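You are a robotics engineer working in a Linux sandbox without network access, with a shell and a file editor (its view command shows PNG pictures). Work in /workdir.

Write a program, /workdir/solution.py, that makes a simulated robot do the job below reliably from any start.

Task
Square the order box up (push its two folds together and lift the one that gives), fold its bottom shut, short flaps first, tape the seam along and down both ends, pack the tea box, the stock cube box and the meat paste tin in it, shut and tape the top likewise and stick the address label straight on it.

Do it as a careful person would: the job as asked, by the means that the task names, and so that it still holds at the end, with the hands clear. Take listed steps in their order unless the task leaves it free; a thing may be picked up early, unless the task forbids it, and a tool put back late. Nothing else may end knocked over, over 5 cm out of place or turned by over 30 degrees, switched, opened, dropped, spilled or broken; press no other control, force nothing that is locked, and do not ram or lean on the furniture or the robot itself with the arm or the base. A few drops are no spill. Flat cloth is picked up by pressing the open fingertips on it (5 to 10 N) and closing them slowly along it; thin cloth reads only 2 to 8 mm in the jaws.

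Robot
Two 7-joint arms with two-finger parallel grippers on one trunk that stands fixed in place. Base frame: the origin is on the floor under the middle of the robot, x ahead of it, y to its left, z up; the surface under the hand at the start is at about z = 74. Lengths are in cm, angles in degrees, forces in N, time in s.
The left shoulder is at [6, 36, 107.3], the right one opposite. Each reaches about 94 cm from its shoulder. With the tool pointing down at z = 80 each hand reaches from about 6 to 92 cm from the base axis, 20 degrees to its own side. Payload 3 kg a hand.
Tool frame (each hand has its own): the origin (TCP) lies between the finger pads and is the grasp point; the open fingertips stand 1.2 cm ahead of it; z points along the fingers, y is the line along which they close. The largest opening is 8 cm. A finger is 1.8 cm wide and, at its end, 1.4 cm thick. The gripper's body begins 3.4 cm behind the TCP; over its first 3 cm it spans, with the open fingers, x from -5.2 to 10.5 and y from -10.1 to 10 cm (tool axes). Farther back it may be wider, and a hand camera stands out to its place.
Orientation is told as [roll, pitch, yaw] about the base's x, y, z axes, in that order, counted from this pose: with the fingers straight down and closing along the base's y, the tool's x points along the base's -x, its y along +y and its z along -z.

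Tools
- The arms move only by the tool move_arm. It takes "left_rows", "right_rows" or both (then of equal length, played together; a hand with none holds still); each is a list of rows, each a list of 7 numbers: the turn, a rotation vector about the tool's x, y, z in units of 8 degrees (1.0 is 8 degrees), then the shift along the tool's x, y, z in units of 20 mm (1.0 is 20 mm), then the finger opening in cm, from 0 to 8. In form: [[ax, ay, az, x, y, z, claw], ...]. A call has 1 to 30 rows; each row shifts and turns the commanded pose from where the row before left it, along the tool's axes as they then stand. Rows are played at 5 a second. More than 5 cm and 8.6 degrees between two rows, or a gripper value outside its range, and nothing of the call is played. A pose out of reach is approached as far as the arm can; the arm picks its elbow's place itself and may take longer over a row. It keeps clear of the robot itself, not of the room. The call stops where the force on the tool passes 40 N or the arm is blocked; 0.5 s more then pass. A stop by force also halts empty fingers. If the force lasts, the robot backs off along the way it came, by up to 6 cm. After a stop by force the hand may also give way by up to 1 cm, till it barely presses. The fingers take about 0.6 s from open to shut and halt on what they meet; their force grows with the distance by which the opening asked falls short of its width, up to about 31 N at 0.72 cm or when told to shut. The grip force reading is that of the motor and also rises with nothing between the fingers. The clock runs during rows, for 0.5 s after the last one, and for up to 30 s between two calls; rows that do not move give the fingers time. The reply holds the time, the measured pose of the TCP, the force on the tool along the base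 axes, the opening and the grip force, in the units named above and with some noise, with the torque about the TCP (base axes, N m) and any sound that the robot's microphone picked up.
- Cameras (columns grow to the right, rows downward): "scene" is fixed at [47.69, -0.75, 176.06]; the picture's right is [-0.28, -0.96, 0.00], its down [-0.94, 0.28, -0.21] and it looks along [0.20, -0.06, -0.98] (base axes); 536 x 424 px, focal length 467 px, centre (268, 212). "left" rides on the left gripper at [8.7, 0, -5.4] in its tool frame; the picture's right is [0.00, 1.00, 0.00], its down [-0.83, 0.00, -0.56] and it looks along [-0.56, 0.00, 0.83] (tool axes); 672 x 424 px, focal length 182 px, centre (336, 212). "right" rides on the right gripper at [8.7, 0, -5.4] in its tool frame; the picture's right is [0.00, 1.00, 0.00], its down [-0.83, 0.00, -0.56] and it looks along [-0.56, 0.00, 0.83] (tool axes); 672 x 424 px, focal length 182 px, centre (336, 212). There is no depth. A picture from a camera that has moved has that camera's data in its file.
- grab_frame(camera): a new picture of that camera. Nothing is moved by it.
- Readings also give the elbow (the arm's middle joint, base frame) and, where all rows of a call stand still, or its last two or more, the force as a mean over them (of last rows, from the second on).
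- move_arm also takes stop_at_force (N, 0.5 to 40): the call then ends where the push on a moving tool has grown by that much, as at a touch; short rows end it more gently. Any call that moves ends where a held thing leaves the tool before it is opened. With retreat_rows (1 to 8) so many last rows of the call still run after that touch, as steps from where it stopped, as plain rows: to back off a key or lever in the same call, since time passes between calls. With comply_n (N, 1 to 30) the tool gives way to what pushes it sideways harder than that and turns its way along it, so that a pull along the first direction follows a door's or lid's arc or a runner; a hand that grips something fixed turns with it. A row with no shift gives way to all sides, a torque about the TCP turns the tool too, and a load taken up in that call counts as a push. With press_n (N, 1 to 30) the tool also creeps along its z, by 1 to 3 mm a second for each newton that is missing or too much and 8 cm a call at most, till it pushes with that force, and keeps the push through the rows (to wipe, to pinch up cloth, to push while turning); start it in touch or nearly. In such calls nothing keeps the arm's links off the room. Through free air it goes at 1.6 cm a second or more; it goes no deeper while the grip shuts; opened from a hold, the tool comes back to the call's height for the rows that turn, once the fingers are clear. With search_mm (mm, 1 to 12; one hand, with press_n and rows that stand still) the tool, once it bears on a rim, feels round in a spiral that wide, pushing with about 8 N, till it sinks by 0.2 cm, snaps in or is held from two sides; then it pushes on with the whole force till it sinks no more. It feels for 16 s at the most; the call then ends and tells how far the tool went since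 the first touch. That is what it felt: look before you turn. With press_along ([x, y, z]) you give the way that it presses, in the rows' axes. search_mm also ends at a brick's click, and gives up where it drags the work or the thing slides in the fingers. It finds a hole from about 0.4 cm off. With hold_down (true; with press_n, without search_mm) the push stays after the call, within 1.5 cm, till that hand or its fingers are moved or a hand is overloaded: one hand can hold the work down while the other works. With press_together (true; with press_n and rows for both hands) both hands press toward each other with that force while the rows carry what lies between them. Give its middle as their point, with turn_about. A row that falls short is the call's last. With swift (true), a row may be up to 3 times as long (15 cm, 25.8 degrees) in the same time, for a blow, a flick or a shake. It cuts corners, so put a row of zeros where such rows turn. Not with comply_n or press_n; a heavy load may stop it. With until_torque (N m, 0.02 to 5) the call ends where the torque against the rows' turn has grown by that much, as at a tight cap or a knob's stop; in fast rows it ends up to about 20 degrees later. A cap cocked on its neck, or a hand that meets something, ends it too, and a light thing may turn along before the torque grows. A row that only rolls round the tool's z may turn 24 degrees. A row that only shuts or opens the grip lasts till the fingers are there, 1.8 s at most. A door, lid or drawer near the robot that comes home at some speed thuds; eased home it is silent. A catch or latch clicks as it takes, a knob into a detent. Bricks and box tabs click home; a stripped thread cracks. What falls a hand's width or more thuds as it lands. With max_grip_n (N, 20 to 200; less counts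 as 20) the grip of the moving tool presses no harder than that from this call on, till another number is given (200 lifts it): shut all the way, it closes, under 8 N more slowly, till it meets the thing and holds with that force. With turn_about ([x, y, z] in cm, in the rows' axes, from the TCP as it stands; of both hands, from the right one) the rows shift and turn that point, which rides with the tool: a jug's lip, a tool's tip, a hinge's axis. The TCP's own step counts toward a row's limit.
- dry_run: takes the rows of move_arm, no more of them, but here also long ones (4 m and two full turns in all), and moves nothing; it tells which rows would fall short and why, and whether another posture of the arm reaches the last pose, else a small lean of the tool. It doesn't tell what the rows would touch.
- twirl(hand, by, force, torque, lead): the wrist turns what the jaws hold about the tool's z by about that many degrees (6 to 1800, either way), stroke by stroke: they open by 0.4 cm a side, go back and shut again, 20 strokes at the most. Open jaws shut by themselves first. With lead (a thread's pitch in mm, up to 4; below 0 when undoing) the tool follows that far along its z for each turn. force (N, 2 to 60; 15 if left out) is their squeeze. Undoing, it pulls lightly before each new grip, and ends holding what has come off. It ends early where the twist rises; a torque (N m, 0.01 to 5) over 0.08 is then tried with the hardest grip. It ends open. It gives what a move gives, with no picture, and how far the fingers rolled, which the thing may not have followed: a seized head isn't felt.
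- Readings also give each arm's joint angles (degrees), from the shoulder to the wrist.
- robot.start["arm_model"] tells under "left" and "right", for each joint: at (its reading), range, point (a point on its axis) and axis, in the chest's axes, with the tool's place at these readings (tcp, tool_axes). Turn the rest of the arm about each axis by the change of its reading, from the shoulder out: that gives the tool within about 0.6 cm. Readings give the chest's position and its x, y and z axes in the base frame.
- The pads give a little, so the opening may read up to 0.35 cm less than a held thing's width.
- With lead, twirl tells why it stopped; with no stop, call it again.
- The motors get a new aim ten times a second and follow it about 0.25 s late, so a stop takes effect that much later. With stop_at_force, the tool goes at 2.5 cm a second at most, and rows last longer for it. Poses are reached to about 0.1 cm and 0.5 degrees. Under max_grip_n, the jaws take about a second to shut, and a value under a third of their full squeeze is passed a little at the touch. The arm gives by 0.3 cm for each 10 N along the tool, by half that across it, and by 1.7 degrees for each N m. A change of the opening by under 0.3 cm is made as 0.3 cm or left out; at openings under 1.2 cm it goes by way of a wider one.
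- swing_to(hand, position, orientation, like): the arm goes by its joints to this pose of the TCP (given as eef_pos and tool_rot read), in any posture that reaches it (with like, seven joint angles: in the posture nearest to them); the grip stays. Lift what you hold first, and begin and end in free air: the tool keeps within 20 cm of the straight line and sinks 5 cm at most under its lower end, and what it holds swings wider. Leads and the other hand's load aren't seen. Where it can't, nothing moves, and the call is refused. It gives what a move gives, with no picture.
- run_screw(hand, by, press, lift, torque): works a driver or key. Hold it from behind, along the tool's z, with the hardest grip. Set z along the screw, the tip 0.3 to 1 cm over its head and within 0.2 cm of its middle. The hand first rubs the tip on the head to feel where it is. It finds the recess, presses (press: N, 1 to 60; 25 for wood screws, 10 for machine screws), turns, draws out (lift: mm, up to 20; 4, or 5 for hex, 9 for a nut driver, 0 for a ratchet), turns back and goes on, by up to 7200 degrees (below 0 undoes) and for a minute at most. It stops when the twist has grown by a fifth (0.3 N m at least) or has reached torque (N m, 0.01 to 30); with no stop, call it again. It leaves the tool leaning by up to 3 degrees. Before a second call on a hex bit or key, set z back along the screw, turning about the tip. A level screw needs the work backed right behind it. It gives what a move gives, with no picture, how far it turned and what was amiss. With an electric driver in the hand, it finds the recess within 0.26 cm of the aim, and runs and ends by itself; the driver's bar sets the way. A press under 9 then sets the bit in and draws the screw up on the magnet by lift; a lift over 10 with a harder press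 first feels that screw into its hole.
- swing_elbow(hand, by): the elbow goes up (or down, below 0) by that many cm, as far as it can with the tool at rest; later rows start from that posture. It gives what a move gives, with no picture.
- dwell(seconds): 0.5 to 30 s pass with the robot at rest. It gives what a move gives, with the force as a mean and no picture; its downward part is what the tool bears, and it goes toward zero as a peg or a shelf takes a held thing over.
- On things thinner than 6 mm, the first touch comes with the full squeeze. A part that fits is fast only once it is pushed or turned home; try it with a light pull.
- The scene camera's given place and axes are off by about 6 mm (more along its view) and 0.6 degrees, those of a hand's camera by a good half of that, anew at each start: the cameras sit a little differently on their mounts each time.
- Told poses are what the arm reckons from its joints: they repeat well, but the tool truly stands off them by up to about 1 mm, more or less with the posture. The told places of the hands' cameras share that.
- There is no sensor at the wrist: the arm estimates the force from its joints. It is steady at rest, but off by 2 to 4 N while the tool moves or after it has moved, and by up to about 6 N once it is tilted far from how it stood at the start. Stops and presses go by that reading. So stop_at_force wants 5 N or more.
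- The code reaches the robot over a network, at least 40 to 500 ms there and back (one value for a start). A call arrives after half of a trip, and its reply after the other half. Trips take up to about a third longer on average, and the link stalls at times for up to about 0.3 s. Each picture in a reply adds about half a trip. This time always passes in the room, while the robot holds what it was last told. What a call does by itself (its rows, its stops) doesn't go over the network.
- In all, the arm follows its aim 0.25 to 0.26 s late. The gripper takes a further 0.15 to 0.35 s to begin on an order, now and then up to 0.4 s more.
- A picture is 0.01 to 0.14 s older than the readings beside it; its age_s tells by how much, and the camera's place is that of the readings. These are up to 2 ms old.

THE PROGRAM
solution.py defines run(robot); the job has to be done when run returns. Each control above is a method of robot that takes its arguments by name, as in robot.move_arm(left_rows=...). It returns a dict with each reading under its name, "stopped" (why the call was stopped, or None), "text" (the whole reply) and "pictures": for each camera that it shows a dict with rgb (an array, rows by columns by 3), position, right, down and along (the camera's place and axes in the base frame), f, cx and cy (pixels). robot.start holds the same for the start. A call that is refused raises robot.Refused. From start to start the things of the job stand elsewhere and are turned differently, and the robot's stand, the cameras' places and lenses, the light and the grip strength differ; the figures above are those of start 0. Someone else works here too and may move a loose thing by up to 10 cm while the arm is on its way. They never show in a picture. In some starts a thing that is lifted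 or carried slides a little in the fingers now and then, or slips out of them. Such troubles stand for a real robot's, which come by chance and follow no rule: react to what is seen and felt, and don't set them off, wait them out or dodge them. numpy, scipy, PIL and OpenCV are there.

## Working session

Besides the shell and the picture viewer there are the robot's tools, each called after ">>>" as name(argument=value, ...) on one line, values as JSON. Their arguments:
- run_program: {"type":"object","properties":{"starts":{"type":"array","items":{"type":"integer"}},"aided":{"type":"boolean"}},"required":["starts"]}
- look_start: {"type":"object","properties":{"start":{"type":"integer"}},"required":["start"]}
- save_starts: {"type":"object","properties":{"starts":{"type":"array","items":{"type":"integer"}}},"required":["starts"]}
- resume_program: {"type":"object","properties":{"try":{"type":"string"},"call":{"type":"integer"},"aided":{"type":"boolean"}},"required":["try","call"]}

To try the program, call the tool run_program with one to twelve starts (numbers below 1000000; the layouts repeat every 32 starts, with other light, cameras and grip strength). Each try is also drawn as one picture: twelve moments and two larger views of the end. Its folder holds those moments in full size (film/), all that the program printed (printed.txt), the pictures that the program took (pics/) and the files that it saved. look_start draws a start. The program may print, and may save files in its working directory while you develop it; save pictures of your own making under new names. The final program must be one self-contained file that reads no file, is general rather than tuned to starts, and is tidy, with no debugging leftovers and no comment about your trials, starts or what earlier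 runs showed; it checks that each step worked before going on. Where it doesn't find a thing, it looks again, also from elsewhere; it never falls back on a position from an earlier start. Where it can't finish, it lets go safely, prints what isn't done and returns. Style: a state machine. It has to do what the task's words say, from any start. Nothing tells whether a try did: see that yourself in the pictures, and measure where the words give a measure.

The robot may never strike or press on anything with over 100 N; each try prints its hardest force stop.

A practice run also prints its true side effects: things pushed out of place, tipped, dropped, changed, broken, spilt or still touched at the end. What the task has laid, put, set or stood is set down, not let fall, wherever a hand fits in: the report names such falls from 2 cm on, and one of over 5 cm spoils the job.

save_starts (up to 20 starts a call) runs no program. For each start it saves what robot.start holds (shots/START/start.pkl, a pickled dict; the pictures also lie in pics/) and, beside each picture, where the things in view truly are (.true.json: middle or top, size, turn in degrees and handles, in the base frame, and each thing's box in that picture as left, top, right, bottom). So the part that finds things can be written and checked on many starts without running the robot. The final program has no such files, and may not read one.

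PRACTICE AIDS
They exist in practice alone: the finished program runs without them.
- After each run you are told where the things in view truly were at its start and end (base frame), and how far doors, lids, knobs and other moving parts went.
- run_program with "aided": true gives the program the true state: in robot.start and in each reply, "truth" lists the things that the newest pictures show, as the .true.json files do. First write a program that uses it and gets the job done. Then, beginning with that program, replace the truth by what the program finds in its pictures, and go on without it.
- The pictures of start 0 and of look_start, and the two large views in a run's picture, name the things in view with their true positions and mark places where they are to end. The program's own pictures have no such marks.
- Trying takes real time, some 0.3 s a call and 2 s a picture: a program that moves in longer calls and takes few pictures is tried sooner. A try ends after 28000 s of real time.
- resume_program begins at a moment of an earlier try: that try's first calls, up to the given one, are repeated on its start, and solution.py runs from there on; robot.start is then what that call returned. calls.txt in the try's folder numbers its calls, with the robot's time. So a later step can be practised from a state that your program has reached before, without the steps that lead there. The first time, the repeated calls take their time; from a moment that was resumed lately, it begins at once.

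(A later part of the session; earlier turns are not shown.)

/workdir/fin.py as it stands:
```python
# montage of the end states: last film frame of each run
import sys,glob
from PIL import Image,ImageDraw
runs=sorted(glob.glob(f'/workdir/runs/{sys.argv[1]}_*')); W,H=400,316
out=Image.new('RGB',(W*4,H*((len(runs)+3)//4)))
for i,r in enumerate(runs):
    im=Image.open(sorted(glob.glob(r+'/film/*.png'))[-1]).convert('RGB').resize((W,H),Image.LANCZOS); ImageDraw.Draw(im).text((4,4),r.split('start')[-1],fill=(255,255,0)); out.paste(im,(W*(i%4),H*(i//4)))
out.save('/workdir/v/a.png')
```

>>> run_program(starts=[260,261,262,263,264,265,266,267,268,269,270,271])

```text
start 260: the program ran to its end; ended at 812 s after 472 calls; force stops 0; side effects: none; picture: runs/141_start260/film.png
truly, at the start (base frame, cm): order box middle [60.1, -8.7, 74.2], turned -77.0 degrees; tea box middle [53.5, 12.3, 76.0], turned -19.0 degrees; order box inside top [55.7, -9.6, 82.8], turned -77.0 degrees; stock cube box middle [68.9, -40.1, 75.4], turned 12.0 degrees; meat paste tin middle [49.7, -42.1, 75.9], turned -101.0 degrees; address label middle [73.6, 16.9, 81.5], turned -88.0 degrees; order box back bottom flap middle [54.7, -27.3, 75.2], turned to 0.0 degrees (shut 90.0, open 0.0); order box left bottom flap middle [50.6, -7.2, 74.9], turned to 0.0 degrees (shut 90.0, open 0.0); order box back wall middle [63.8, -25.2, 75.2], turned to 178.0 degrees (shut 90.0, open 0.0); order box front bottom flap middle [50.9, -10.7, 74.2], turned to 0.0 degrees (shut 90.0, open 0.0); red tape gun middle [64.8, -57.7, 76.9], turned -5.0 degrees; order box left wall middle [59.3, -5.2, 74.9], turned to 2.0 degrees (shut 90.0, open 0.0); order box back top flap middle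 [73.0, -23.2, 75.2], turned to 0.0 degrees (shut 90.0, open 0.0); order box left top flap middle [68.1, -3.3, 74.9], turned to 0.0 degrees (shut 90.0, open 0.0)
truly, at the end (base frame, cm): order box middle [60.8, -18.3, 79.2], turned 167.0 degrees; address label middle [64.0, -5.7, 84.5], turned -103.0 degrees; order box front top flap middle [61.8, -14.1, 84.3], turned to 90.2 degrees (shut 90.0, open 0.0); order box right top flap middle [54.8, -7.9, 83.8], turned to 90.9 degrees (shut 90.0, open 0.0); order box back top flap middle [63.1, -5.5, 84.3], turned to 90.3 degrees (shut 90.0, open 0.0); order box right wall middle [50.5, -7.1, 79.2], turned to 87.7 degrees (shut 90.0, open 0.0); order box back wall middle [64.0, -1.3, 79.2], turned to 92.3 degrees (shut 90.0, open 0.0); label feeder middle [76.2, 16.9, 77.7], turned -88.0 degrees
truly, parts that move: order box back bottom flap turns from 90 (shut) to 0 (open) degrees: 0 at the start, 0 to 90.4 on the way, 90 at the end; order box left bottom flap turns from 90 (shut) to 0 (open) degrees: 0 at the start, 0 to 156.8 on the way, 89.7 at the end; order box back wall turns from 90 (shut) to 0 (open) degrees: 178 at the start, 47.2 to 178 on the way, 92.3 at the end; order box front bottom flap turns from 90 (shut) to 0 (open) degrees: 0 at the start, 0 to 90.5 on the way, 90 at the end; order box left wall turns from 90 (shut) to 0 (open) degrees: 2 at the start, 2 to 132.8 on the way, 87.7 at the end; order box back top flap turns from 90 (shut) to 0 (open) degrees: 0 at the start, 0 to 90.3 on the way, 90.3 at the end; order box left top flap turns from 90 (shut) to 0 (open) degrees: 0 at the start, -0.1 to 160.1 on the way, 91.6 at the end; order box front top flap turns from 90 (shut) to 0 (open)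 degrees: 0 at the start, -0.7 to 90.3 on the way, 90.2 at the end
pack: the meat paste tin met the box on its way in
The order is packed, taped and labelled.

start 261: the program ran to its end; ended at 841 s after 484 calls; force stops 0; side effects: none; picture: runs/141_start261/film.png
truly, at the start (base frame, cm): order box middle [70.2, 3.6, 74.2], turned -81.0 degrees; tea box middle [76.8, 41.4, 76.0], turned 133.0 degrees; order box inside top [65.8, 2.9, 82.8], turned -81.0 degrees; stock cube box middle [82.5, -30.4, 75.4], turned 27.0 degrees; meat paste tin middle [66.6, -32.1, 75.9], turned -68.0 degrees; address label middle [71.6, 24.7, 81.5], turned -78.0 degrees; order box back bottom flap middle [63.6, -14.7, 75.2], turned to 0.0 degrees (shut 90.0, open 0.0); order box right bottom flap middle [64.6, -18.1, 74.5], turned to -0.0 degrees (shut 90.0, open 0.0); order box back wall middle [72.9, -13.2, 75.2], turned to 178.0 degrees (shut 90.0, open 0.0); order box right wall middle [73.4, -16.7, 74.5], turned to 2.0 degrees (shut 90.0, open 0.0); order box front bottom flap middle [60.9, 2.1, 74.2], turned to 0.0 degrees (shut 90.0, open 0.0); order box left bottom flap middle [60.8, 5.6, 74.9], turned to 0.0 degrees (shut 90.0, open 0.0); order box back top flap middle [82.2, -11.7, 75.2], turned to 0.0 degrees (shut 90.0, open 0.0); order box right top flap middle [82.3, -15.3, 74.5], turned to -0.0 degrees (shut 90.0, open 0.0); order box left wall middle [69.6, 7.0, 74.9], turned to 2.0 degrees (shut 90.0, open 0.0); order box front top flap middle [79.5, 5.0, 74.2], turned to 0.0 degrees (shut 90.0, open 0.0)
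truly, at the end (base frame, cm): order box middle [59.8, -15.7, 79.2], turned 169.0 degrees; address label middle [63.9, -3.3, 84.5], turned -103.0 degrees; order box front top flap middle [60.7, -11.5, 84.3], turned to 90.1 degrees (shut 90.0, open 0.0); order box right top flap middle [53.7, -5.5, 83.9], turned to 90.0 degrees (shut 90.0, open 0.0); order box back top flap middle [62.0, -2.9, 84.3], turned to 90.3 degrees (shut 90.0, open 0.0); order box back wall middle [62.9, 1.4, 79.2], turned to 91.4 degrees (shut 90.0, open 0.0); order box right wall middle [49.4, -4.7, 79.2], turned to 88.6 degrees (shut 90.0, open 0.0); order box left top flap middle [69.1, -8.8, 83.3], turned to 98.3 degrees (shut 90.0, open 0.0); label feeder middle [74.1, 25.2, 77.7], turned -78.0 degrees
truly, parts that move: order box back bottom flap turns from 90 (shut) to 0 (open) degrees: 0 at the start, -0.8 to 90.3 on the way, 90 at the end; order box right bottom flap turns from 90 (shut) to 0 (open) degrees: -0 at the start, -0 to 153.8 on the way, 89.7 at the end; order box back wall turns from 90 (shut) to 0 (open) degrees: 178 at the start, 47.6 to 178 on the way, 91.4 at the end; order box right wall turns from 90 (shut) to 0 (open) degrees: 2 at the start, 2 to 132.4 on the way, 88.6 at the end; order box front bottom flap turns from 90 (shut) to 0 (open) degrees: 0 at the start, -0.8 to 90.3 on the way, 90 at the end; order box left bottom flap turns from 90 (shut) to 0 (open) degrees: 0 at the start, 0 to 165.2 on the way, 89.7 at the end; order box back top flap turns from 90 (shut) to 0 (open) degrees: 0 at the start, -0.8 to 90.3 on the way, 90.3 at the end; order box right top flap turns from 90 (shut) to 0 (open) degrees: -0 at the start, -0.3 to 137.4 on the way, 90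 at the end
The order is packed, taped and labelled.

start 262: the program ran to its end; ended at 1030 s after 473 calls; force stops 0; side effects: none; picture: runs/141_start262/film.png
truly, at the start (base frame, cm): order box middle [63.8, 9.2, 74.2], turned -94.0 degrees; tea box middle [52.8, 44.2, 76.0], turned -25.0 degrees; order box inside top [59.4, 9.5, 82.8], turned -94.0 degrees; stock cube box middle [62.1, -28.2, 75.4], turned 156.0 degrees; meat paste tin middle [53.3, -22.1, 75.9], turned -85.0 degrees; address label middle [72.5, 41.3, 81.5], turned -117.0 degrees; order box back bottom flap middle [53.2, -7.1, 75.2], turned to 0.0 degrees (shut 90.0, open 0.0); order box back wall middle [62.6, -7.8, 75.2], turned to 178.0 degrees (shut 90.0, open 0.0); label feeder middle [74.8, 40.1, 77.7], turned -117.0 degrees; order box front bottom flap middle [54.5, 9.9, 74.2], turned to 0.0 degrees (shut 90.0, open 0.0); order box left bottom flap middle [55.1, 13.4, 74.9], turned to 0.0 degrees (shut 90.0, open 0.0); order box left wall middle [64.1, 12.7, 74.9], turned to 2.0 degrees (shut 90.0, open 0.0); order box back top flap middle [71.9, -8.5, 75.2], turned to 0.0 degrees (shut 90.0, open 0.0); order box left top flap middle [73.1, 12.0, 74.9], turned to 0.0 degrees (shut 90.0, open 0.0); order box front top flap middle [73.2, 8.5, 74.2], turned to 0.0 degrees (shut 90.0, open 0.0)
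truly, at the end (base frame, cm): order box middle [59.6, -17.2, 79.2], turned 167.0 degrees; address label middle [63.3, -4.7, 84.5], turned -104.0 degrees; order box front top flap middle [60.5, -13.0, 84.3], turned to 90.0 degrees (shut 90.0, open 0.0); order box right top flap middle [53.6, -6.9, 83.9], turned to 90.0 degrees (shut 90.0, open 0.0); order box back top flap middle [62.1, -4.4, 84.3], turned to 90.2 degrees (shut 90.0, open 0.0); order box right wall middle [49.4, -6.0, 79.2], turned to 88.8 degrees (shut 90.0, open 0.0); order box back wall middle [63.0, -0.2, 79.2], turned to 91.2 degrees (shut 90.0, open 0.0); order box left top flap middle [69.0, -10.5, 83.2], turned to 100.1 degrees (shut 90.0, open 0.0)
truly, parts that move: order box back bottom flap turns from 90 (shut) to 0 (open) degrees: 0 at the start, 0 to 90.5 on the way, 90 at the end; order box back wall turns from 90 (shut) to 0 (open) degrees: 178 at the start, 47.7 to 178 on the way, 91.2 at the end; order box front bottom flap turns from 90 (shut) to 0 (open) degrees: 0 at the start, -0.2 to 90.4 on the way, 90 at the end; order box left bottom flap turns from 90 (shut) to 0 (open) degrees: 0 at the start, 0 to 159.9 on the way, 89.7 at the end; order box left wall turns from 90 (shut) to 0 (open) degrees: 2 at the start, 2 to 132.3 on the way, 88.8 at the end; order box back top flap turns from 90 (shut) to 0 (open) degrees: 0 at the start, -0.1 to 90.3 on the way, 90.2 at the end; order box left top flap turns from 90 (shut) to 0 (open) degrees: 0 at the start, 0 to 172 on the way, 100.1 at the end; order box front top flap turns from 90 (shut) to 0 (open) degrees: 0 at the start, -1.2 to 90.3 on the way, 90 at the end
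pack: the jaws missed the meat paste tin
The order is packed, taped and labelled.

start 263: the program ran to its end; ended at 898 s after 477 calls; force stops 0; side effects: none; picture: runs/141_start263/film.png
truly, at the start (base frame, cm): order box middle [70.2, -9.1, 74.2], turned -83.0 degrees; tea box middle [72.1, 8.7, 76.0], turned -6.0 degrees; order box inside top [65.7, -9.7, 82.8], turned -83.0 degrees; stock cube box middle [66.3, -42.8, 75.4], turned 24.0 degrees; meat paste tin middle [55.2, -36.8, 75.9], turned -89.0 degrees; address label middle [86.1, 17.7, 81.5], turned -82.0 degrees; order box back bottom flap middle [63.0, -27.2, 75.2], turned to 0.0 degrees (shut 90.0, open 0.0); order box back wall middle [72.4, -26.0, 75.2], turned to 178.0 degrees (shut 90.0, open 0.0); order box front bottom flap middle [60.9, -10.3, 74.2], turned to 0.0 degrees (shut 90.0, open 0.0); order box back top flap middle [81.7, -24.8, 75.2], turned to 0.0 degrees (shut 90.0, open 0.0); order box left bottom flap middle [60.8, -6.8, 74.9], turned to 0.0 degrees (shut 90.0, open 0.0); order box left wall middle [69.7, -5.6, 74.9], turned to 2.0 degrees (shut 90.0, open 0.0); label feeder middle [88.7, 18.0, 77.7], turned -82.0 degrees; order box left top flap middle [78.6, -4.5, 74.9], turned to 0.0 degrees (shut 90.0, open 0.0); order box front top flap middle [79.5, -7.9, 74.2], turned to 0.0 degrees (shut 90.0, open 0.0); red tape gun middle [74.1, -58.3, 76.9], turned -9.0 degrees
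truly, at the end (base frame, cm): order box middle [60.1, -17.3, 79.2], turned 167.0 degrees; address label middle [64.2, -4.5, 84.5], turned -102.0 degrees; order box front top flap middle [61.1, -13.1, 84.3], turned to 90.2 degrees (shut 90.0, open 0.0); order box right top flap middle [54.2, -7.0, 83.9], turned to 90.0 degrees (shut 90.0, open 0.0); order box back top flap middle [62.6, -4.5, 84.3], turned to 90.2 degrees (shut 90.0, open 0.0); order box right wall middle [50.0, -6.2, 79.2], turned to 88.8 degrees (shut 90.0, open 0.0); order box back wall middle [63.6, -0.3, 79.2], turned to 91.2 degrees (shut 90.0, open 0.0); order box left top flap middle [69.6, -10.6, 83.2], turned to 99.0 degrees (shut 90.0, open 0.0)
truly, parts that move: order box back bottom flap turns from 90 (shut) to 0 (open) degrees: 0 at the start, 0 to 90.4 on the way, 90 at the end; order box back wall turns from 90 (shut) to 0 (open) degrees: 178 at the start, 47.9 to 178 on the way, 91.2 at the end; order box front bottom flap turns from 90 (shut) to 0 (open) degrees: 0 at the start, 0 to 90.3 on the way, 90 at the end; order box back top flap turns from 90 (shut) to 0 (open) degrees: 0 at the start, -0.2 to 90.4 on the way, 90.2 at the end; order box left bottom flap turns from 90 (shut) to 0 (open) degrees: 0 at the start, 0 to 156.2 on the way, 89.7 at the end; order box left wall turns from 90 (shut) to 0 (open) degrees: 2 at the start, 2 to 132.1 on the way, 88.8 at the end; order box left top flap turns from 90 (shut) to 0 (open) degrees: 0 at the start, 0 to 172 on the way, 99 at the end; order box front top flap turns from 90 (shut) to 0 (open) degrees: 0 at the start, -1.1 to 90.4 on the way, 90.2 at the end
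The order is packed, taped and labelled.

start 264: the program ran to its end; ended at 983 s after 499 calls; force stops 0; side effects: none; picture: runs/141_start264/film.png
truly, at the start (base frame, cm): tea box middle [64.7, 9.7, 76.0], turned -168.0 degrees; order box inside top [69.0, -10.5, 82.8], turned -90.0 degrees; stock cube box middle [82.0, -43.8, 75.4], turned 167.0 degrees; meat paste tin middle [65.0, -44.1, 75.9], turned 93.0 degrees; address label middle [79.5, 18.0, 81.5], turned -90.0 degrees; order box back bottom flap middle [64.1, -27.5, 75.2], turned to 0.0 degrees (shut 90.0, open 0.0); order box right bottom flap middle [64.5, -31.0, 74.5], turned to -0.0 degrees (shut 90.0, open 0.0); order box front bottom flap middle [64.1, -10.5, 74.2], turned to 0.0 degrees (shut 90.0, open 0.0); order box back wall middle [73.5, -27.5, 75.2], turned to 178.0 degrees (shut 90.0, open 0.0); order box right wall middle [73.5, -31.1, 74.5], turned to 2.0 degrees (shut 90.0, open 0.0); order box left bottom flap middle [64.5, -7.0, 74.9], turned to 0.0 degrees (shut 90.0, open 0.0); label feeder middle [82.1, 18.0, 77.7], turned -90.0 degrees; order box left wall middle [73.5, -7.0, 74.9], turned to 2.0 degrees (shut 90.0, open 0.0); order box back top flap middle [82.9, -27.5, 75.2], turned to 0.0 degrees (shut 90.0, open 0.0); order box right top flap middle [82.5, -31.0, 74.5], turned to -0.0 degrees (shut 90.0, open 0.0)
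truly, at the end (base frame, cm): order box middle [61.1, -17.4, 79.2], turned 167.0 degrees; address label middle [65.0, -5.0, 84.5], turned -104.0 degrees; order box front top flap middle [62.1, -13.1, 84.3], turned to 90.1 degrees (shut 90.0, open 0.0); order box right top flap middle [55.1, -6.9, 83.8], turned to 91.5 degrees (shut 90.0, open 0.0); order box back top flap middle [63.4, -4.5, 84.3], turned to 90.3 degrees (shut 90.0, open 0.0); order box right wall middle [50.9, -6.1, 79.2], turned to 87.8 degrees (shut 90.0, open 0.0); order box back wall middle [64.4, -0.3, 79.2], turned to 92.2 degrees (shut 90.0, open 0.0); order box left top flap middle [70.4, -10.7, 83.7], turned to 92.4 degrees (shut 90.0, open 0.0)
truly, parts that move: order box back bottom flap turns from 90 (shut) to 0 (open) degrees: 0 at the start, 0 to 90.4 on the way, 90 at the end; order box right bottom flap turns from 90 (shut) to 0 (open) degrees: -0 at the start, -0 to 166.5 on the way, 89.7 at the end; order box front bottom flap turns from 90 (shut) to 0 (open) degrees: 0 at the start, 0 to 90.4 on the way, 90 at the end; order box back wall turns from 90 (shut) to 0 (open) degrees: 178 at the start, 46.9 to 178 on the way, 92.2 at the end; order box right wall turns from 90 (shut) to 0 (open) degrees: 2 at the start, 2 to 133.1 on the way, 87.8 at the end; order box left bottom flap turns from 90 (shut) to 0 (open) degrees: 0 at the start, 0 to 156.7 on the way, 89.7 at the end; order box left wall turns from 90 (shut) to 0 (open) degrees: 2 at the start, 2 to 133.1 on the way, 87.8 at the end; order box back top flap turns from 90 (shut) to 0 (open) degrees: 0 at the start, 0 to 90.3 on the way, 90.3 at the end
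The order is packed, taped and labelled.

start 265: the program ran to its end; ended at 853 s after 489 calls; force stops 0; side effects: none; picture: runs/141_start265/film.png
truly, at the start (base frame, cm): order box middle [68.8, 6.2, 74.2], turned -87.0 degrees; tea box middle [64.5, 25.8, 76.0], turned 160.0 degrees; order box inside top [64.4, 6.0, 82.8], turned -87.0 degrees; stock cube box middle [80.6, -26.4, 75.4], turned 6.0 degrees; meat paste tin middle [61.0, -27.2, 75.9], turned -90.0 degrees; address label middle [81.2, 32.4, 81.5], turned -59.0 degrees; order box back bottom flap middle [60.2, -11.2, 75.2], turned to 0.0 degrees (shut 90.0, open 0.0); label feeder middle [83.4, 33.8, 77.7], turned -59.0 degrees; order box left wall middle [68.7, 9.7, 74.9], turned to 2.0 degrees (shut 90.0, open 0.0); order box left bottom flap middle [59.7, 9.3, 74.9], turned to 0.0 degrees (shut 90.0, open 0.0); order box left top flap middle [77.6, 10.1, 74.9], turned to 0.0 degrees (shut 90.0, open 0.0); order box back wall middle [69.6, -10.8, 75.2], turned to 178.0 degrees (shut 90.0, open 0.0); order box front bottom flap middle [59.4, 5.7, 74.2], turned to 0.0 degrees (shut 90.0, open 0.0); order box front top flap middle [78.2, 6.6, 74.2], turned to 0.0 degrees (shut 90.0, open 0.0); order box back top flap middle [78.9, -10.4, 75.2], turned to 0.0 degrees (shut 90.0, open 0.0)
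truly, at the end (base frame, cm): order box middle [60.4, -16.7, 79.2], turned 165.0 degrees; address label middle [64.1, -3.8, 84.5], turned -106.0 degrees; order box right top flap middle [54.9, -6.1, 83.9], turned to 90.0 degrees (shut 90.0, open 0.0); order box front top flap middle [61.5, -12.5, 84.3], turned to 90.2 degrees (shut 90.0, open 0.0); order box back top flap middle [63.4, -4.0, 84.3], turned to 90.2 degrees (shut 90.0, open 0.0); order box right wall middle [50.7, -5.0, 79.2], turned to 88.6 degrees (shut 90.0, open 0.0); order box back wall middle [64.5, 0.2, 79.2], turned to 91.4 degrees (shut 90.0, open 0.0); red tape gun middle [71.2, -39.8, 76.9], turned -4.0 degrees
truly, parts that move: order box back bottom flap turns from 90 (shut) to 0 (open) degrees: 0 at the start, -0.7 to 90.4 on the way, 90 at the end; order box left wall turns from 90 (shut) to 0 (open) degrees: 2 at the start, 2 to 132.2 on the way, 88.6 at the end; order box left bottom flap turns from 90 (shut) to 0 (open) degrees: 0 at the start, 0 to 161.9 on the way, 89.7 at the end; order box left top flap turns from 90 (shut) to 0 (open) degrees: 0 at the start, 0 to 171.6 on the way, 98.2 at the end; order box back wall turns from 90 (shut) to 0 (open) degrees: 178 at the start, 47.8 to 178 on the way, 91.4 at the end; order box front bottom flap turns from 90 (shut) to 0 (open) degrees: 0 at the start, -0.8 to 90.4 on the way, 90 at the end; order box front top flap turns from 90 (shut) to 0 (open) degrees: 0 at the start, -0.9 to 90.3 on the way, 90.2 at the end; order box back top flap turns from 90 (shut) to 0 (open) degrees: 0 at the start, -0.5 to 90.3 on the way, 90.2 at the end
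tape: the tape gun slipped from the jaws
The order is packed, taped and labelled.

start 266: the program ran to its end; ended at 1050 s after 490 calls; force stops 0; side effects: none; picture: runs/141_start266/film.png
truly, at the start (base frame, cm): order box middle [63.5, -0.5, 74.2], turned -90.0 degrees; tea box middle [60.4, 22.0, 76.0], turned -101.0 degrees; order box inside top [59.0, -0.5, 82.8], turned -90.0 degrees; stock cube box middle [66.0, -36.5, 75.4], turned -4.0 degrees; meat paste tin middle [55.1, -35.9, 75.9], turned -54.0 degrees; address label middle [69.5, 28.0, 81.5], turned -90.0 degrees; label feeder middle [72.1, 28.0, 77.7], turned -90.0 degrees; order box left wall middle [63.5, 3.0, 74.9], turned to 2.0 degrees (shut 90.0, open 0.0); order box left bottom flap middle [54.5, 3.0, 74.9], turned to 0.0 degrees (shut 90.0, open 0.0); order box left top flap middle [72.5, 3.0, 74.9], turned to 0.0 degrees (shut 90.0, open 0.0); order box right bottom flap middle [54.5, -21.0, 74.5], turned to -0.0 degrees (shut 90.0, open 0.0); order box back bottom flap middle [54.1, -17.5, 75.2], turned to 0.0 degrees (shut 90.0, open 0.0); order box front bottom flap middle [54.1, -0.5, 74.2], turned to 0.0 degrees (shut 90.0, open 0.0); order box front top flap middle [72.9, -0.5, 74.2], turned to 0.0 degrees (shut 90.0, open 0.0); order box right wall middle [63.5, -21.0, 74.5], turned to 2.0 degrees (shut 90.0, open 0.0); order box back wall middle [63.5, -17.5, 75.2], turned to 178.0 degrees (shut 90.0, open 0.0)
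truly, at the end (base frame, cm): order box middle [60.8, -16.1, 79.2], turned 167.0 degrees; address label middle [64.2, -3.4, 84.5], turned -104.0 degrees; order box front top flap middle [61.7, -11.9, 84.3], turned to 90.1 degrees (shut 90.0, open 0.0); order box right top flap middle [54.8, -5.6, 83.8], turned to 91.0 degrees (shut 90.0, open 0.0); order box back top flap middle [63.1, -3.3, 84.3], turned to 90.3 degrees (shut 90.0, open 0.0); order box right wall middle [50.6, -4.8, 79.2], turned to 87.8 degrees (shut 90.0, open 0.0); order box back wall middle [64.1, 1.0, 79.2], turned to 92.2 degrees (shut 90.0, open 0.0); label feeder middle [72.1, 28.0, 77.7], turned -90.0 degrees
truly, parts that move: order box left wall turns from 90 (shut) to 0 (open) degrees: 2 at the start, 2 to 132.3 on the way, 87.8 at the end; order box left bottom flap turns from 90 (shut) to 0 (open) degrees: 0 at the start, 0 to 157.3 on the way, 89.7 at the end; order box left top flap turns from 90 (shut) to 0 (open) degrees: 0 at the start, 0 to 161.6 on the way, 94.8 at the end; order box right bottom flap turns from 90 (shut) to 0 (open) degrees: -0 at the start, -0 to 164.8 on the way, 89.7 at the end; order box back bottom flap turns from 90 (shut) to 0 (open) degrees: 0 at the start, 0 to 90.4 on the way, 90 at the end; order box front bottom flap turns from 90 (shut) to 0 (open) degrees: 0 at the start, 0 to 90.4 on the way, 90 at the end; order box front top flap turns from 90 (shut) to 0 (open) degrees: 0 at the start, -0.9 to 90.4 on the way, 90.1 at the end; order box right wall turns from 90 (shut) to 0 (open) degrees: 2 at the start, 2 to 132.3 on the way, 87.8 at the end
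The order is packed, taped and labelled.

start 267: the program ran to its end; ended at 856 s after 458 calls; force stops 0; side effects: none; picture: runs/141_start267/film.png
truly, at the start (base frame, cm): tea box middle [62.0, 28.1, 76.0], turned 120.0 degrees; order box inside top [59.2, -3.5, 82.8], turned -91.0 degrees; stock cube box middle [70.6, -36.4, 75.4], turned 149.0 degrees; meat paste tin middle [56.2, -38.4, 75.9], turned -24.0 degrees; address label middle [75.2, 21.9, 81.5], turned -112.0 degrees; order box right wall middle [63.3, -24.1, 74.5], turned to 2.0 degrees (shut 90.0, open 0.0); order box back wall middle [63.4, -20.6, 75.2], turned to 178.0 degrees (shut 90.0, open 0.0); order box right bottom flap middle [54.3, -23.9, 74.5], turned to -0.0 degrees (shut 90.0, open 0.0); order box back bottom flap middle [54.0, -20.4, 75.2], turned to 0.0 degrees (shut 90.0, open 0.0); order box back top flap middle [72.7, -20.7, 75.2], turned to 0.0 degrees (shut 90.0, open 0.0); red tape gun middle [70.4, -57.2, 76.9], turned 18.0 degrees; label feeder middle [77.6, 20.9, 77.7], turned -112.0 degrees; order box left bottom flap middle [54.7, 0.1, 74.9], turned to 0.0 degrees (shut 90.0, open 0.0); order box front bottom flap middle [54.2, -3.4, 74.2], turned to 0.0 degrees (shut 90.0, open 0.0); order box left wall middle [63.7, -0.1, 74.9], turned to 2.0 degrees (shut 90.0, open 0.0); order box front top flap middle [73.0, -3.7, 74.2], turned to 0.0 degrees (shut 90.0, open 0.0)
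truly, at the end (base frame, cm): order box middle [58.5, -16.1, 79.2], turned 173.0 degrees; address label middle [60.7, -3.1, 84.6], turned -96.0 degrees; order box back top flap middle [59.7, -3.1, 84.3], turned to 90.2 degrees (shut 90.0, open 0.0); order box front top flap middle [59.0, -11.8, 84.3], turned to 90.1 degrees (shut 90.0, open 0.0); order box right top flap middle [51.5, -6.5, 83.9], turned to 90.0 degrees (shut 90.0, open 0.0); order box back wall middle [60.2, 1.2, 79.2], turned to 91.1 degrees (shut 90.0, open 0.0); order box right wall middle [47.2, -6.1, 79.2], turned to 88.9 degrees (shut 90.0, open 0.0); order box left top flap middle [67.2, -8.5, 83.2], turned to 98.9 degrees (shut 90.0, open 0.0)
truly, parts that move: order box right wall turns from 90 (shut) to 0 (open) degrees: 2 at the start, 2 to 132.3 on the way, 88.9 at the end; order box back wall turns from 90 (shut) to 0 (open) degrees: 178 at the start, 47.7 to 178 on the way, 91.1 at the end; order box right bottom flap turns from 90 (shut) to 0 (open) degrees: -0 at the start, -0 to 161 on the way, 89.7 at the end; order box back bottom flap turns from 90 (shut) to 0 (open) degrees: 0 at the start, 0 to 90.4 on the way, 90 at the end; order box back top flap turns from 90 (shut) to 0 (open) degrees: 0 at the start, -0.1 to 90.3 on the way, 90.2 at the end; order box left bottom flap turns from 90 (shut) to 0 (open) degrees: 0 at the start, 0 to 162.9 on the way, 89.7 at the end; order box front bottom flap turns from 90 (shut) to 0 (open) degrees: 0 at the start, -0.3 to 90.4 on the way, 90 at the end; order box left wall turns from 90 (shut) to 0 (open) degrees: 2 at the start, 2 to 132.3 on the way, 88.9 at the end
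The order is packed, taped and labelled.

start 268: the program ran to its end; ended at 1110 s after 593 calls; force stops 0; side effects: none; picture: runs/141_start268/film.png
truly, at the start (base frame, cm): tea box middle [55.0, 9.8, 76.0], turned -171.0 degrees; order box inside top [51.3, -12.7, 82.8], turned -85.0 degrees; stock cube box middle [65.0, -46.3, 75.4], turned 30.0 degrees; meat paste tin middle [55.2, -46.4, 75.9], turned -17.0 degrees; address label middle [60.6, 22.6, 81.5], turned -80.0 degrees; order box back wall middle [57.2, -29.2, 75.2], turned to 178.0 degrees (shut 90.0, open 0.0); order box back bottom flap middle [47.8, -30.0, 75.2], turned to 0.0 degrees (shut 90.0, open 0.0); order box left bottom flap middle [46.5, -9.5, 74.9], turned to 0.0 degrees (shut 90.0, open 0.0); order box back top flap middle [66.5, -28.5, 75.2], turned to 0.0 degrees (shut 90.0, open 0.0); order box front bottom flap middle [46.4, -13.1, 74.2], turned to 0.0 degrees (shut 90.0, open 0.0); order box left wall middle [55.5, -8.8, 74.9], turned to 2.0 degrees (shut 90.0, open 0.0); order box left top flap middle [64.5, -8.1, 74.9], turned to 0.0 degrees (shut 90.0, open 0.0); label feeder middle [63.2, 23.1, 77.7], turned -80.0 degrees; order box front top flap middle [65.1, -11.6, 74.2], turned to 0.0 degrees (shut 90.0, open 0.0)
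truly, at the end (base frame, cm): order box middle [60.9, -16.6, 79.2], turned 170.0 degrees; address label middle [63.6, -3.8, 84.5], turned -100.0 degrees; order box front top flap middle [61.7, -12.3, 84.3], turned to 90.1 degrees (shut 90.0, open 0.0); order box right top flap middle [54.5, -6.5, 83.9], turned to 90.0 degrees (shut 90.0, open 0.0); order box back top flap middle [62.8, -3.6, 84.3], turned to 90.2 degrees (shut 90.0, open 0.0); label feeder middle [63.2, 23.1, 77.7], turned -80.0 degrees; order box back wall middle [63.5, 0.6, 79.2], turned to 91.3 degrees (shut 90.0, open 0.0); order box right wall middle [50.2, -5.9, 79.2], turned to 88.7 degrees (shut 90.0, open 0.0); order box left top flap middle [70.0, -9.4, 83.2], turned to 99.0 degrees (shut 90.0, open 0.0)
truly, parts that move: order box back wall turns from 90 (shut) to 0 (open) degrees: 178 at the start, 47.8 to 178 on the way, 91.3 at the end; order box back bottom flap turns from 90 (shut) to 0 (open) degrees: 0 at the start, -1.1 to 90.4 on the way, 90 at the end; order box left bottom flap turns from 90 (shut) to 0 (open) degrees: 0 at the start, 0 to 158.6 on the way, 89.7 at the end; order box back top flap turns from 90 (shut) to 0 (open) degrees: 0 at the start, -1.2 to 90.3 on the way, 90.2 at the end; order box front bottom flap turns from 90 (shut) to 0 (open) degrees: 0 at the start, -1.2 to 90.4 on the way, 90 at the end; order box left wall turns from 90 (shut) to 0 (open) degrees: 2 at the start, 2 to 132.2 on the way, 88.7 at the end; order box left top flap turns from 90 (shut) to 0 (open) degrees: 0 at the start, 0 to 172 on the way, 99 at the end; order box front top flap turns from 90 (shut) to 0 (open) degrees: 0 at the start, -1 to 90.3 on the way, 90.1 at the end
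pack: stopped in row 14 (right hand): the held thing left the tool; the commanded pose is now the measured one
tape: the tape gun has slid down in the jaws
tape: the box had to be slid back to its place
The order is packed, taped and labelled.

start 269: the program ran to its end; ended at 833 s after 490 calls; force stops 0; side effects: none; picture: runs/141_start269/film.png
truly, at the start (base frame, cm): order box middle [68.5, 9.5, 74.2], turned -90.0 degrees; tea box middle [55.4, 42.9, 76.0], turned -164.0 degrees; order box inside top [64.0, 9.5, 82.8], turned -90.0 degrees; stock cube box middle [80.5, -24.0, 75.4], turned -77.0 degrees; meat paste tin middle [59.5, -27.5, 75.9], turned -90.0 degrees; address label middle [74.5, 38.0, 81.5], turned -90.0 degrees; order box back bottom flap middle [59.1, -7.5, 75.2], turned to 0.0 degrees (shut 90.0, open 0.0); order box back wall middle [68.5, -7.5, 75.2], turned to 178.0 degrees (shut 90.0, open 0.0); order box left bottom flap middle [59.5, 13.0, 74.9], turned to 0.0 degrees (shut 90.0, open 0.0); order box back top flap middle [77.9, -7.5, 75.2], turned to 0.0 degrees (shut 90.0, open 0.0); red tape gun middle [71.9, -40.1, 76.9], turned 10.0 degrees; order box front bottom flap middle [59.1, 9.5, 74.2], turned to 0.0 degrees (shut 90.0, open 0.0); label feeder middle [77.1, 38.0, 77.7], turned -90.0 degrees; order box left wall middle [68.5, 13.0, 74.9], turned to 2.0 degrees (shut 90.0, open 0.0)
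truly, at the end (base frame, cm): order box middle [59.6, -16.6, 79.2], turned 168.0 degrees; address label middle [63.3, -4.0, 84.5], turned -103.0 degrees; order box front top flap middle [60.5, -12.3, 84.3], turned to 90.1 degrees (shut 90.0, open 0.0); order box right top flap middle [53.6, -6.3, 83.9], turned to 90.0 degrees (shut 90.0, open 0.0); order box back top flap middle [62.0, -3.7, 84.3], turned to 90.2 degrees (shut 90.0, open 0.0); order box back wall middle [62.9, 0.5, 79.2], turned to 91.2 degrees (shut 90.0, open 0.0); order box right wall middle [49.4, -5.5, 79.2], turned to 88.8 degrees (shut 90.0, open 0.0); order box left top flap middle [69.0, -9.8, 83.3], turned to 97.9 degrees (shut 90.0, open 0.0)
truly, parts that move: order box back bottom flap turns from 90 (shut) to 0 (open) degrees: 0 at the start, -1.5 to 90.5 on the way, 90 at the end; order box back wall turns from 90 (shut) to 0 (open) degrees: 178 at the start, 48 to 178 on the way, 91.2 at the end; order box left bottom flap turns from 90 (shut) to 0 (open) degrees: 0 at the start, 0 to 155.1 on the way, 89.7 at the end; order box back top flap turns from 90 (shut) to 0 (open) degrees: 0 at the start, 0 to 90.3 on the way, 90.2 at the end; order box front bottom flap turns from 90 (shut) to 0 (open) degrees: 0 at the start, -1.5 to 90.4 on the way, 90 at the end; order box left wall turns from 90 (shut) to 0 (open) degrees: 2 at the start, 2 to 132 on the way, 88.8 at the end; order box left top flap turns from 90 (shut) to 0 (open) degrees: 0 at the start, 0 to 171.5 on the way, 97.9 at the end; order box front top flap turns from 90 (shut) to 0 (open) degrees: 0 at the start, -1.2 to 90.3 on the way, 90.1 at the end
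pack: stopped in row 6 (left hand): the held thing left the tool; the commanded pose is now the measured one
The order is packed, taped and labelled.

start 270: the program ran to its end; ended at 936 s after 481 calls; force stops 0; side effects: none; picture: runs/141_start270/film.png
truly, at the start (base frame, cm): tea box middle [66.2, 33.4, 76.0], turned -123.0 degrees; order box inside top [61.7, 13.2, 82.8], turned -92.0 degrees; stock cube box middle [80.0, -21.9, 75.4], turned 24.0 degrees; meat paste tin middle [68.7, -22.9, 75.9], turned -109.0 degrees; address label middle [78.6, 35.0, 81.5], turned -98.0 degrees; order box right bottom flap middle [56.6, -7.2, 74.5], turned to -0.0 degrees (shut 90.0, open 0.0); order box back bottom flap middle [56.3, -3.7, 75.2], turned to 0.0 degrees (shut 90.0, open 0.0); order box right wall middle [65.6, -7.5, 74.5], turned to 2.0 degrees (shut 90.0, open 0.0); order box back wall middle [65.7, -3.9, 75.2], turned to 178.0 degrees (shut 90.0, open 0.0); order box left bottom flap middle [57.3, 16.8, 74.9], turned to 0.0 degrees (shut 90.0, open 0.0); label feeder middle [81.1, 34.7, 77.7], turned -98.0 degrees; order box left wall middle [66.3, 16.6, 74.9], turned to 2.0 degrees (shut 90.0, open 0.0); order box right top flap middle [74.6, -7.7, 74.5], turned to -0.0 degrees (shut 90.0, open 0.0); order box front bottom flap middle [56.8, 13.3, 74.2], turned to 0.0 degrees (shut 90.0, open 0.0); order box back top flap middle [75.1, -4.2, 75.2], turned to 0.0 degrees (shut 90.0, open 0.0); order box left top flap middle [75.3, 16.3, 74.9], turned to 0.0 degrees (shut 90.0, open 0.0)
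truly, at the end (base frame, cm): order box middle [61.4, -16.6, 79.2], turned 167.0 degrees; address label middle [64.9, -4.0, 84.5], turned -104.0 degrees; order box front top flap middle [62.4, -12.3, 84.3], turned to 90.1 degrees (shut 90.0, open 0.0); order box right top flap middle [55.5, -6.1, 83.7], turned to 92.4 degrees (shut 90.0, open 0.0); order box back top flap middle [63.8, -3.7, 84.3], turned to 90.3 degrees (shut 90.0, open 0.0); order box right wall middle [51.3, -5.2, 79.2], turned to 87.8 degrees (shut 90.0, open 0.0); order box back wall middle [64.8, 0.5, 79.2], turned to 92.2 degrees (shut 90.0, open 0.0); order box left top flap middle [70.8, -10.0, 83.7], turned to 93.0 degrees (shut 90.0, open 0.0)
truly, parts that move: order box right bottom flap turns from 90 (shut) to 0 (open) degrees: -0 at the start, -0 to 164.3 on the way, 89.7 at the end; order box back bottom flap turns from 90 (shut) to 0 (open) degrees: 0 at the start, -1.1 to 90.4 on the way, 90 at the end; order box right wall turns from 90 (shut) to 0 (open) degrees: 2 at the start, 2 to 131.3 on the way, 87.8 at the end; order box back wall turns from 90 (shut) to 0 (open) degrees: 178 at the start, 48.7 to 178 on the way, 92.2 at the end; order box left bottom flap turns from 90 (shut) to 0 (open) degrees: 0 at the start, 0 to 155.1 on the way, 89.7 at the end; order box left wall turns from 90 (shut) to 0 (open) degrees: 2 at the start, 2 to 131.3 on the way, 87.8 at the end; order box right top flap turns from 90 (shut) to 0 (open) degrees: -0 at the start, -0 to 159.5 on the way, 92.4 at the end; order box front bottom flap turns from 90 (shut) to 0 (open) degrees: 0 at the start, -1.1 to 90.3 on the way, 90 at the end
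The order is packed, taped and labelled.

start 271: the program ran to its end; ended at 990 s after 533 calls; force stops 0; side effects: none; picture: runs/141_start271/film.png
truly, at the start (base frame, cm): order box middle [73.5, 4.5, 74.2], turned -90.0 degrees; tea box middle [89.2, 20.9, 76.0], turned -167.0 degrees; order box inside top [69.0, 4.5, 82.8], turned -90.0 degrees; stock cube box middle [84.7, -28.7, 75.4], turned -149.0 degrees; meat paste tin middle [73.6, -31.4, 75.9], turned -178.0 degrees; address label middle [79.5, 33.0, 81.5], turned -90.0 degrees; order box right bottom flap middle [64.5, -16.0, 74.5], turned to -0.0 degrees (shut 90.0, open 0.0); order box back bottom flap middle [64.1, -12.5, 75.2], turned to 0.0 degrees (shut 90.0, open 0.0); order box back wall middle [73.5, -12.5, 75.2], turned to 178.0 degrees (shut 90.0, open 0.0); red tape gun middle [76.9, -45.1, 76.9], turned 10.0 degrees
truly, at the end (base frame, cm): order box middle [60.6, -16.1, 79.2], turned 168.0 degrees; address label middle [63.8, -3.0, 84.5], turned -103.0 degrees; order box front top flap middle [61.5, -11.9, 84.3], turned to 90.2 degrees (shut 90.0, open 0.0); order box right top flap middle [54.5, -5.8, 83.8], turned to 91.0 degrees (shut 90.0, open 0.0); order box back top flap middle [62.8, -3.3, 84.3], turned to 90.3 degrees (shut 90.0, open 0.0); order box right wall middle [50.3, -5.0, 79.2], turned to 87.8 degrees (shut 90.0, open 0.0); order box back wall middle [63.7, 0.9, 79.2], turned to 92.2 degrees (shut 90.0, open 0.0)
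truly, parts that move: order box right bottom flap turns from 90 (shut) to 0 (open) degrees: -0 at the start, -0 to 165.3 on the way, 90 at the end; order box back bottom flap turns from 90 (shut) to 0 (open) degrees: 0 at the start, 0 to 90.4 on the way, 90 at the end; order box back wall turns from 90 (shut) to 0 (open) degrees: 178 at the start, 48.6 to 178 on the way, 92.2 at the end; order box left bottom flap turns from 90 (shut) to 0 (open) degrees: 0 at the start, 0 to 160.6 on the way, 89.7 at the end; order box front bottom flap turns from 90 (shut) to 0 (open) degrees: 0 at the start, 0 to 90.4 on the way, 90 at the end; order box left wall turns from 90 (shut) to 0 (open) degrees: 2 at the start, 2 to 131.4 on the way, 87.8 at the end; order box left top flap turns from 90 (shut) to 0 (open) degrees: 0 at the start, 0 to 164.9 on the way, 95.4 at the end; order box right wall turns from 90 (shut) to 0 (open) degrees: 2 at the start, 2 to 131.4 on the way, 87.8 at the end
pack: the tea box slipped from the jaws
pack: the tea box slipped from the jaws
The order is packed, taped and labelled.
```

```bash
cd /workdir; cp v/cand_141.py v/fallback_141.py; python fin.py 141; cp v/a.png v/fin141.png; python ver.py 141; cp v/a.png v/ver141.png
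```

```text
(no output)
```

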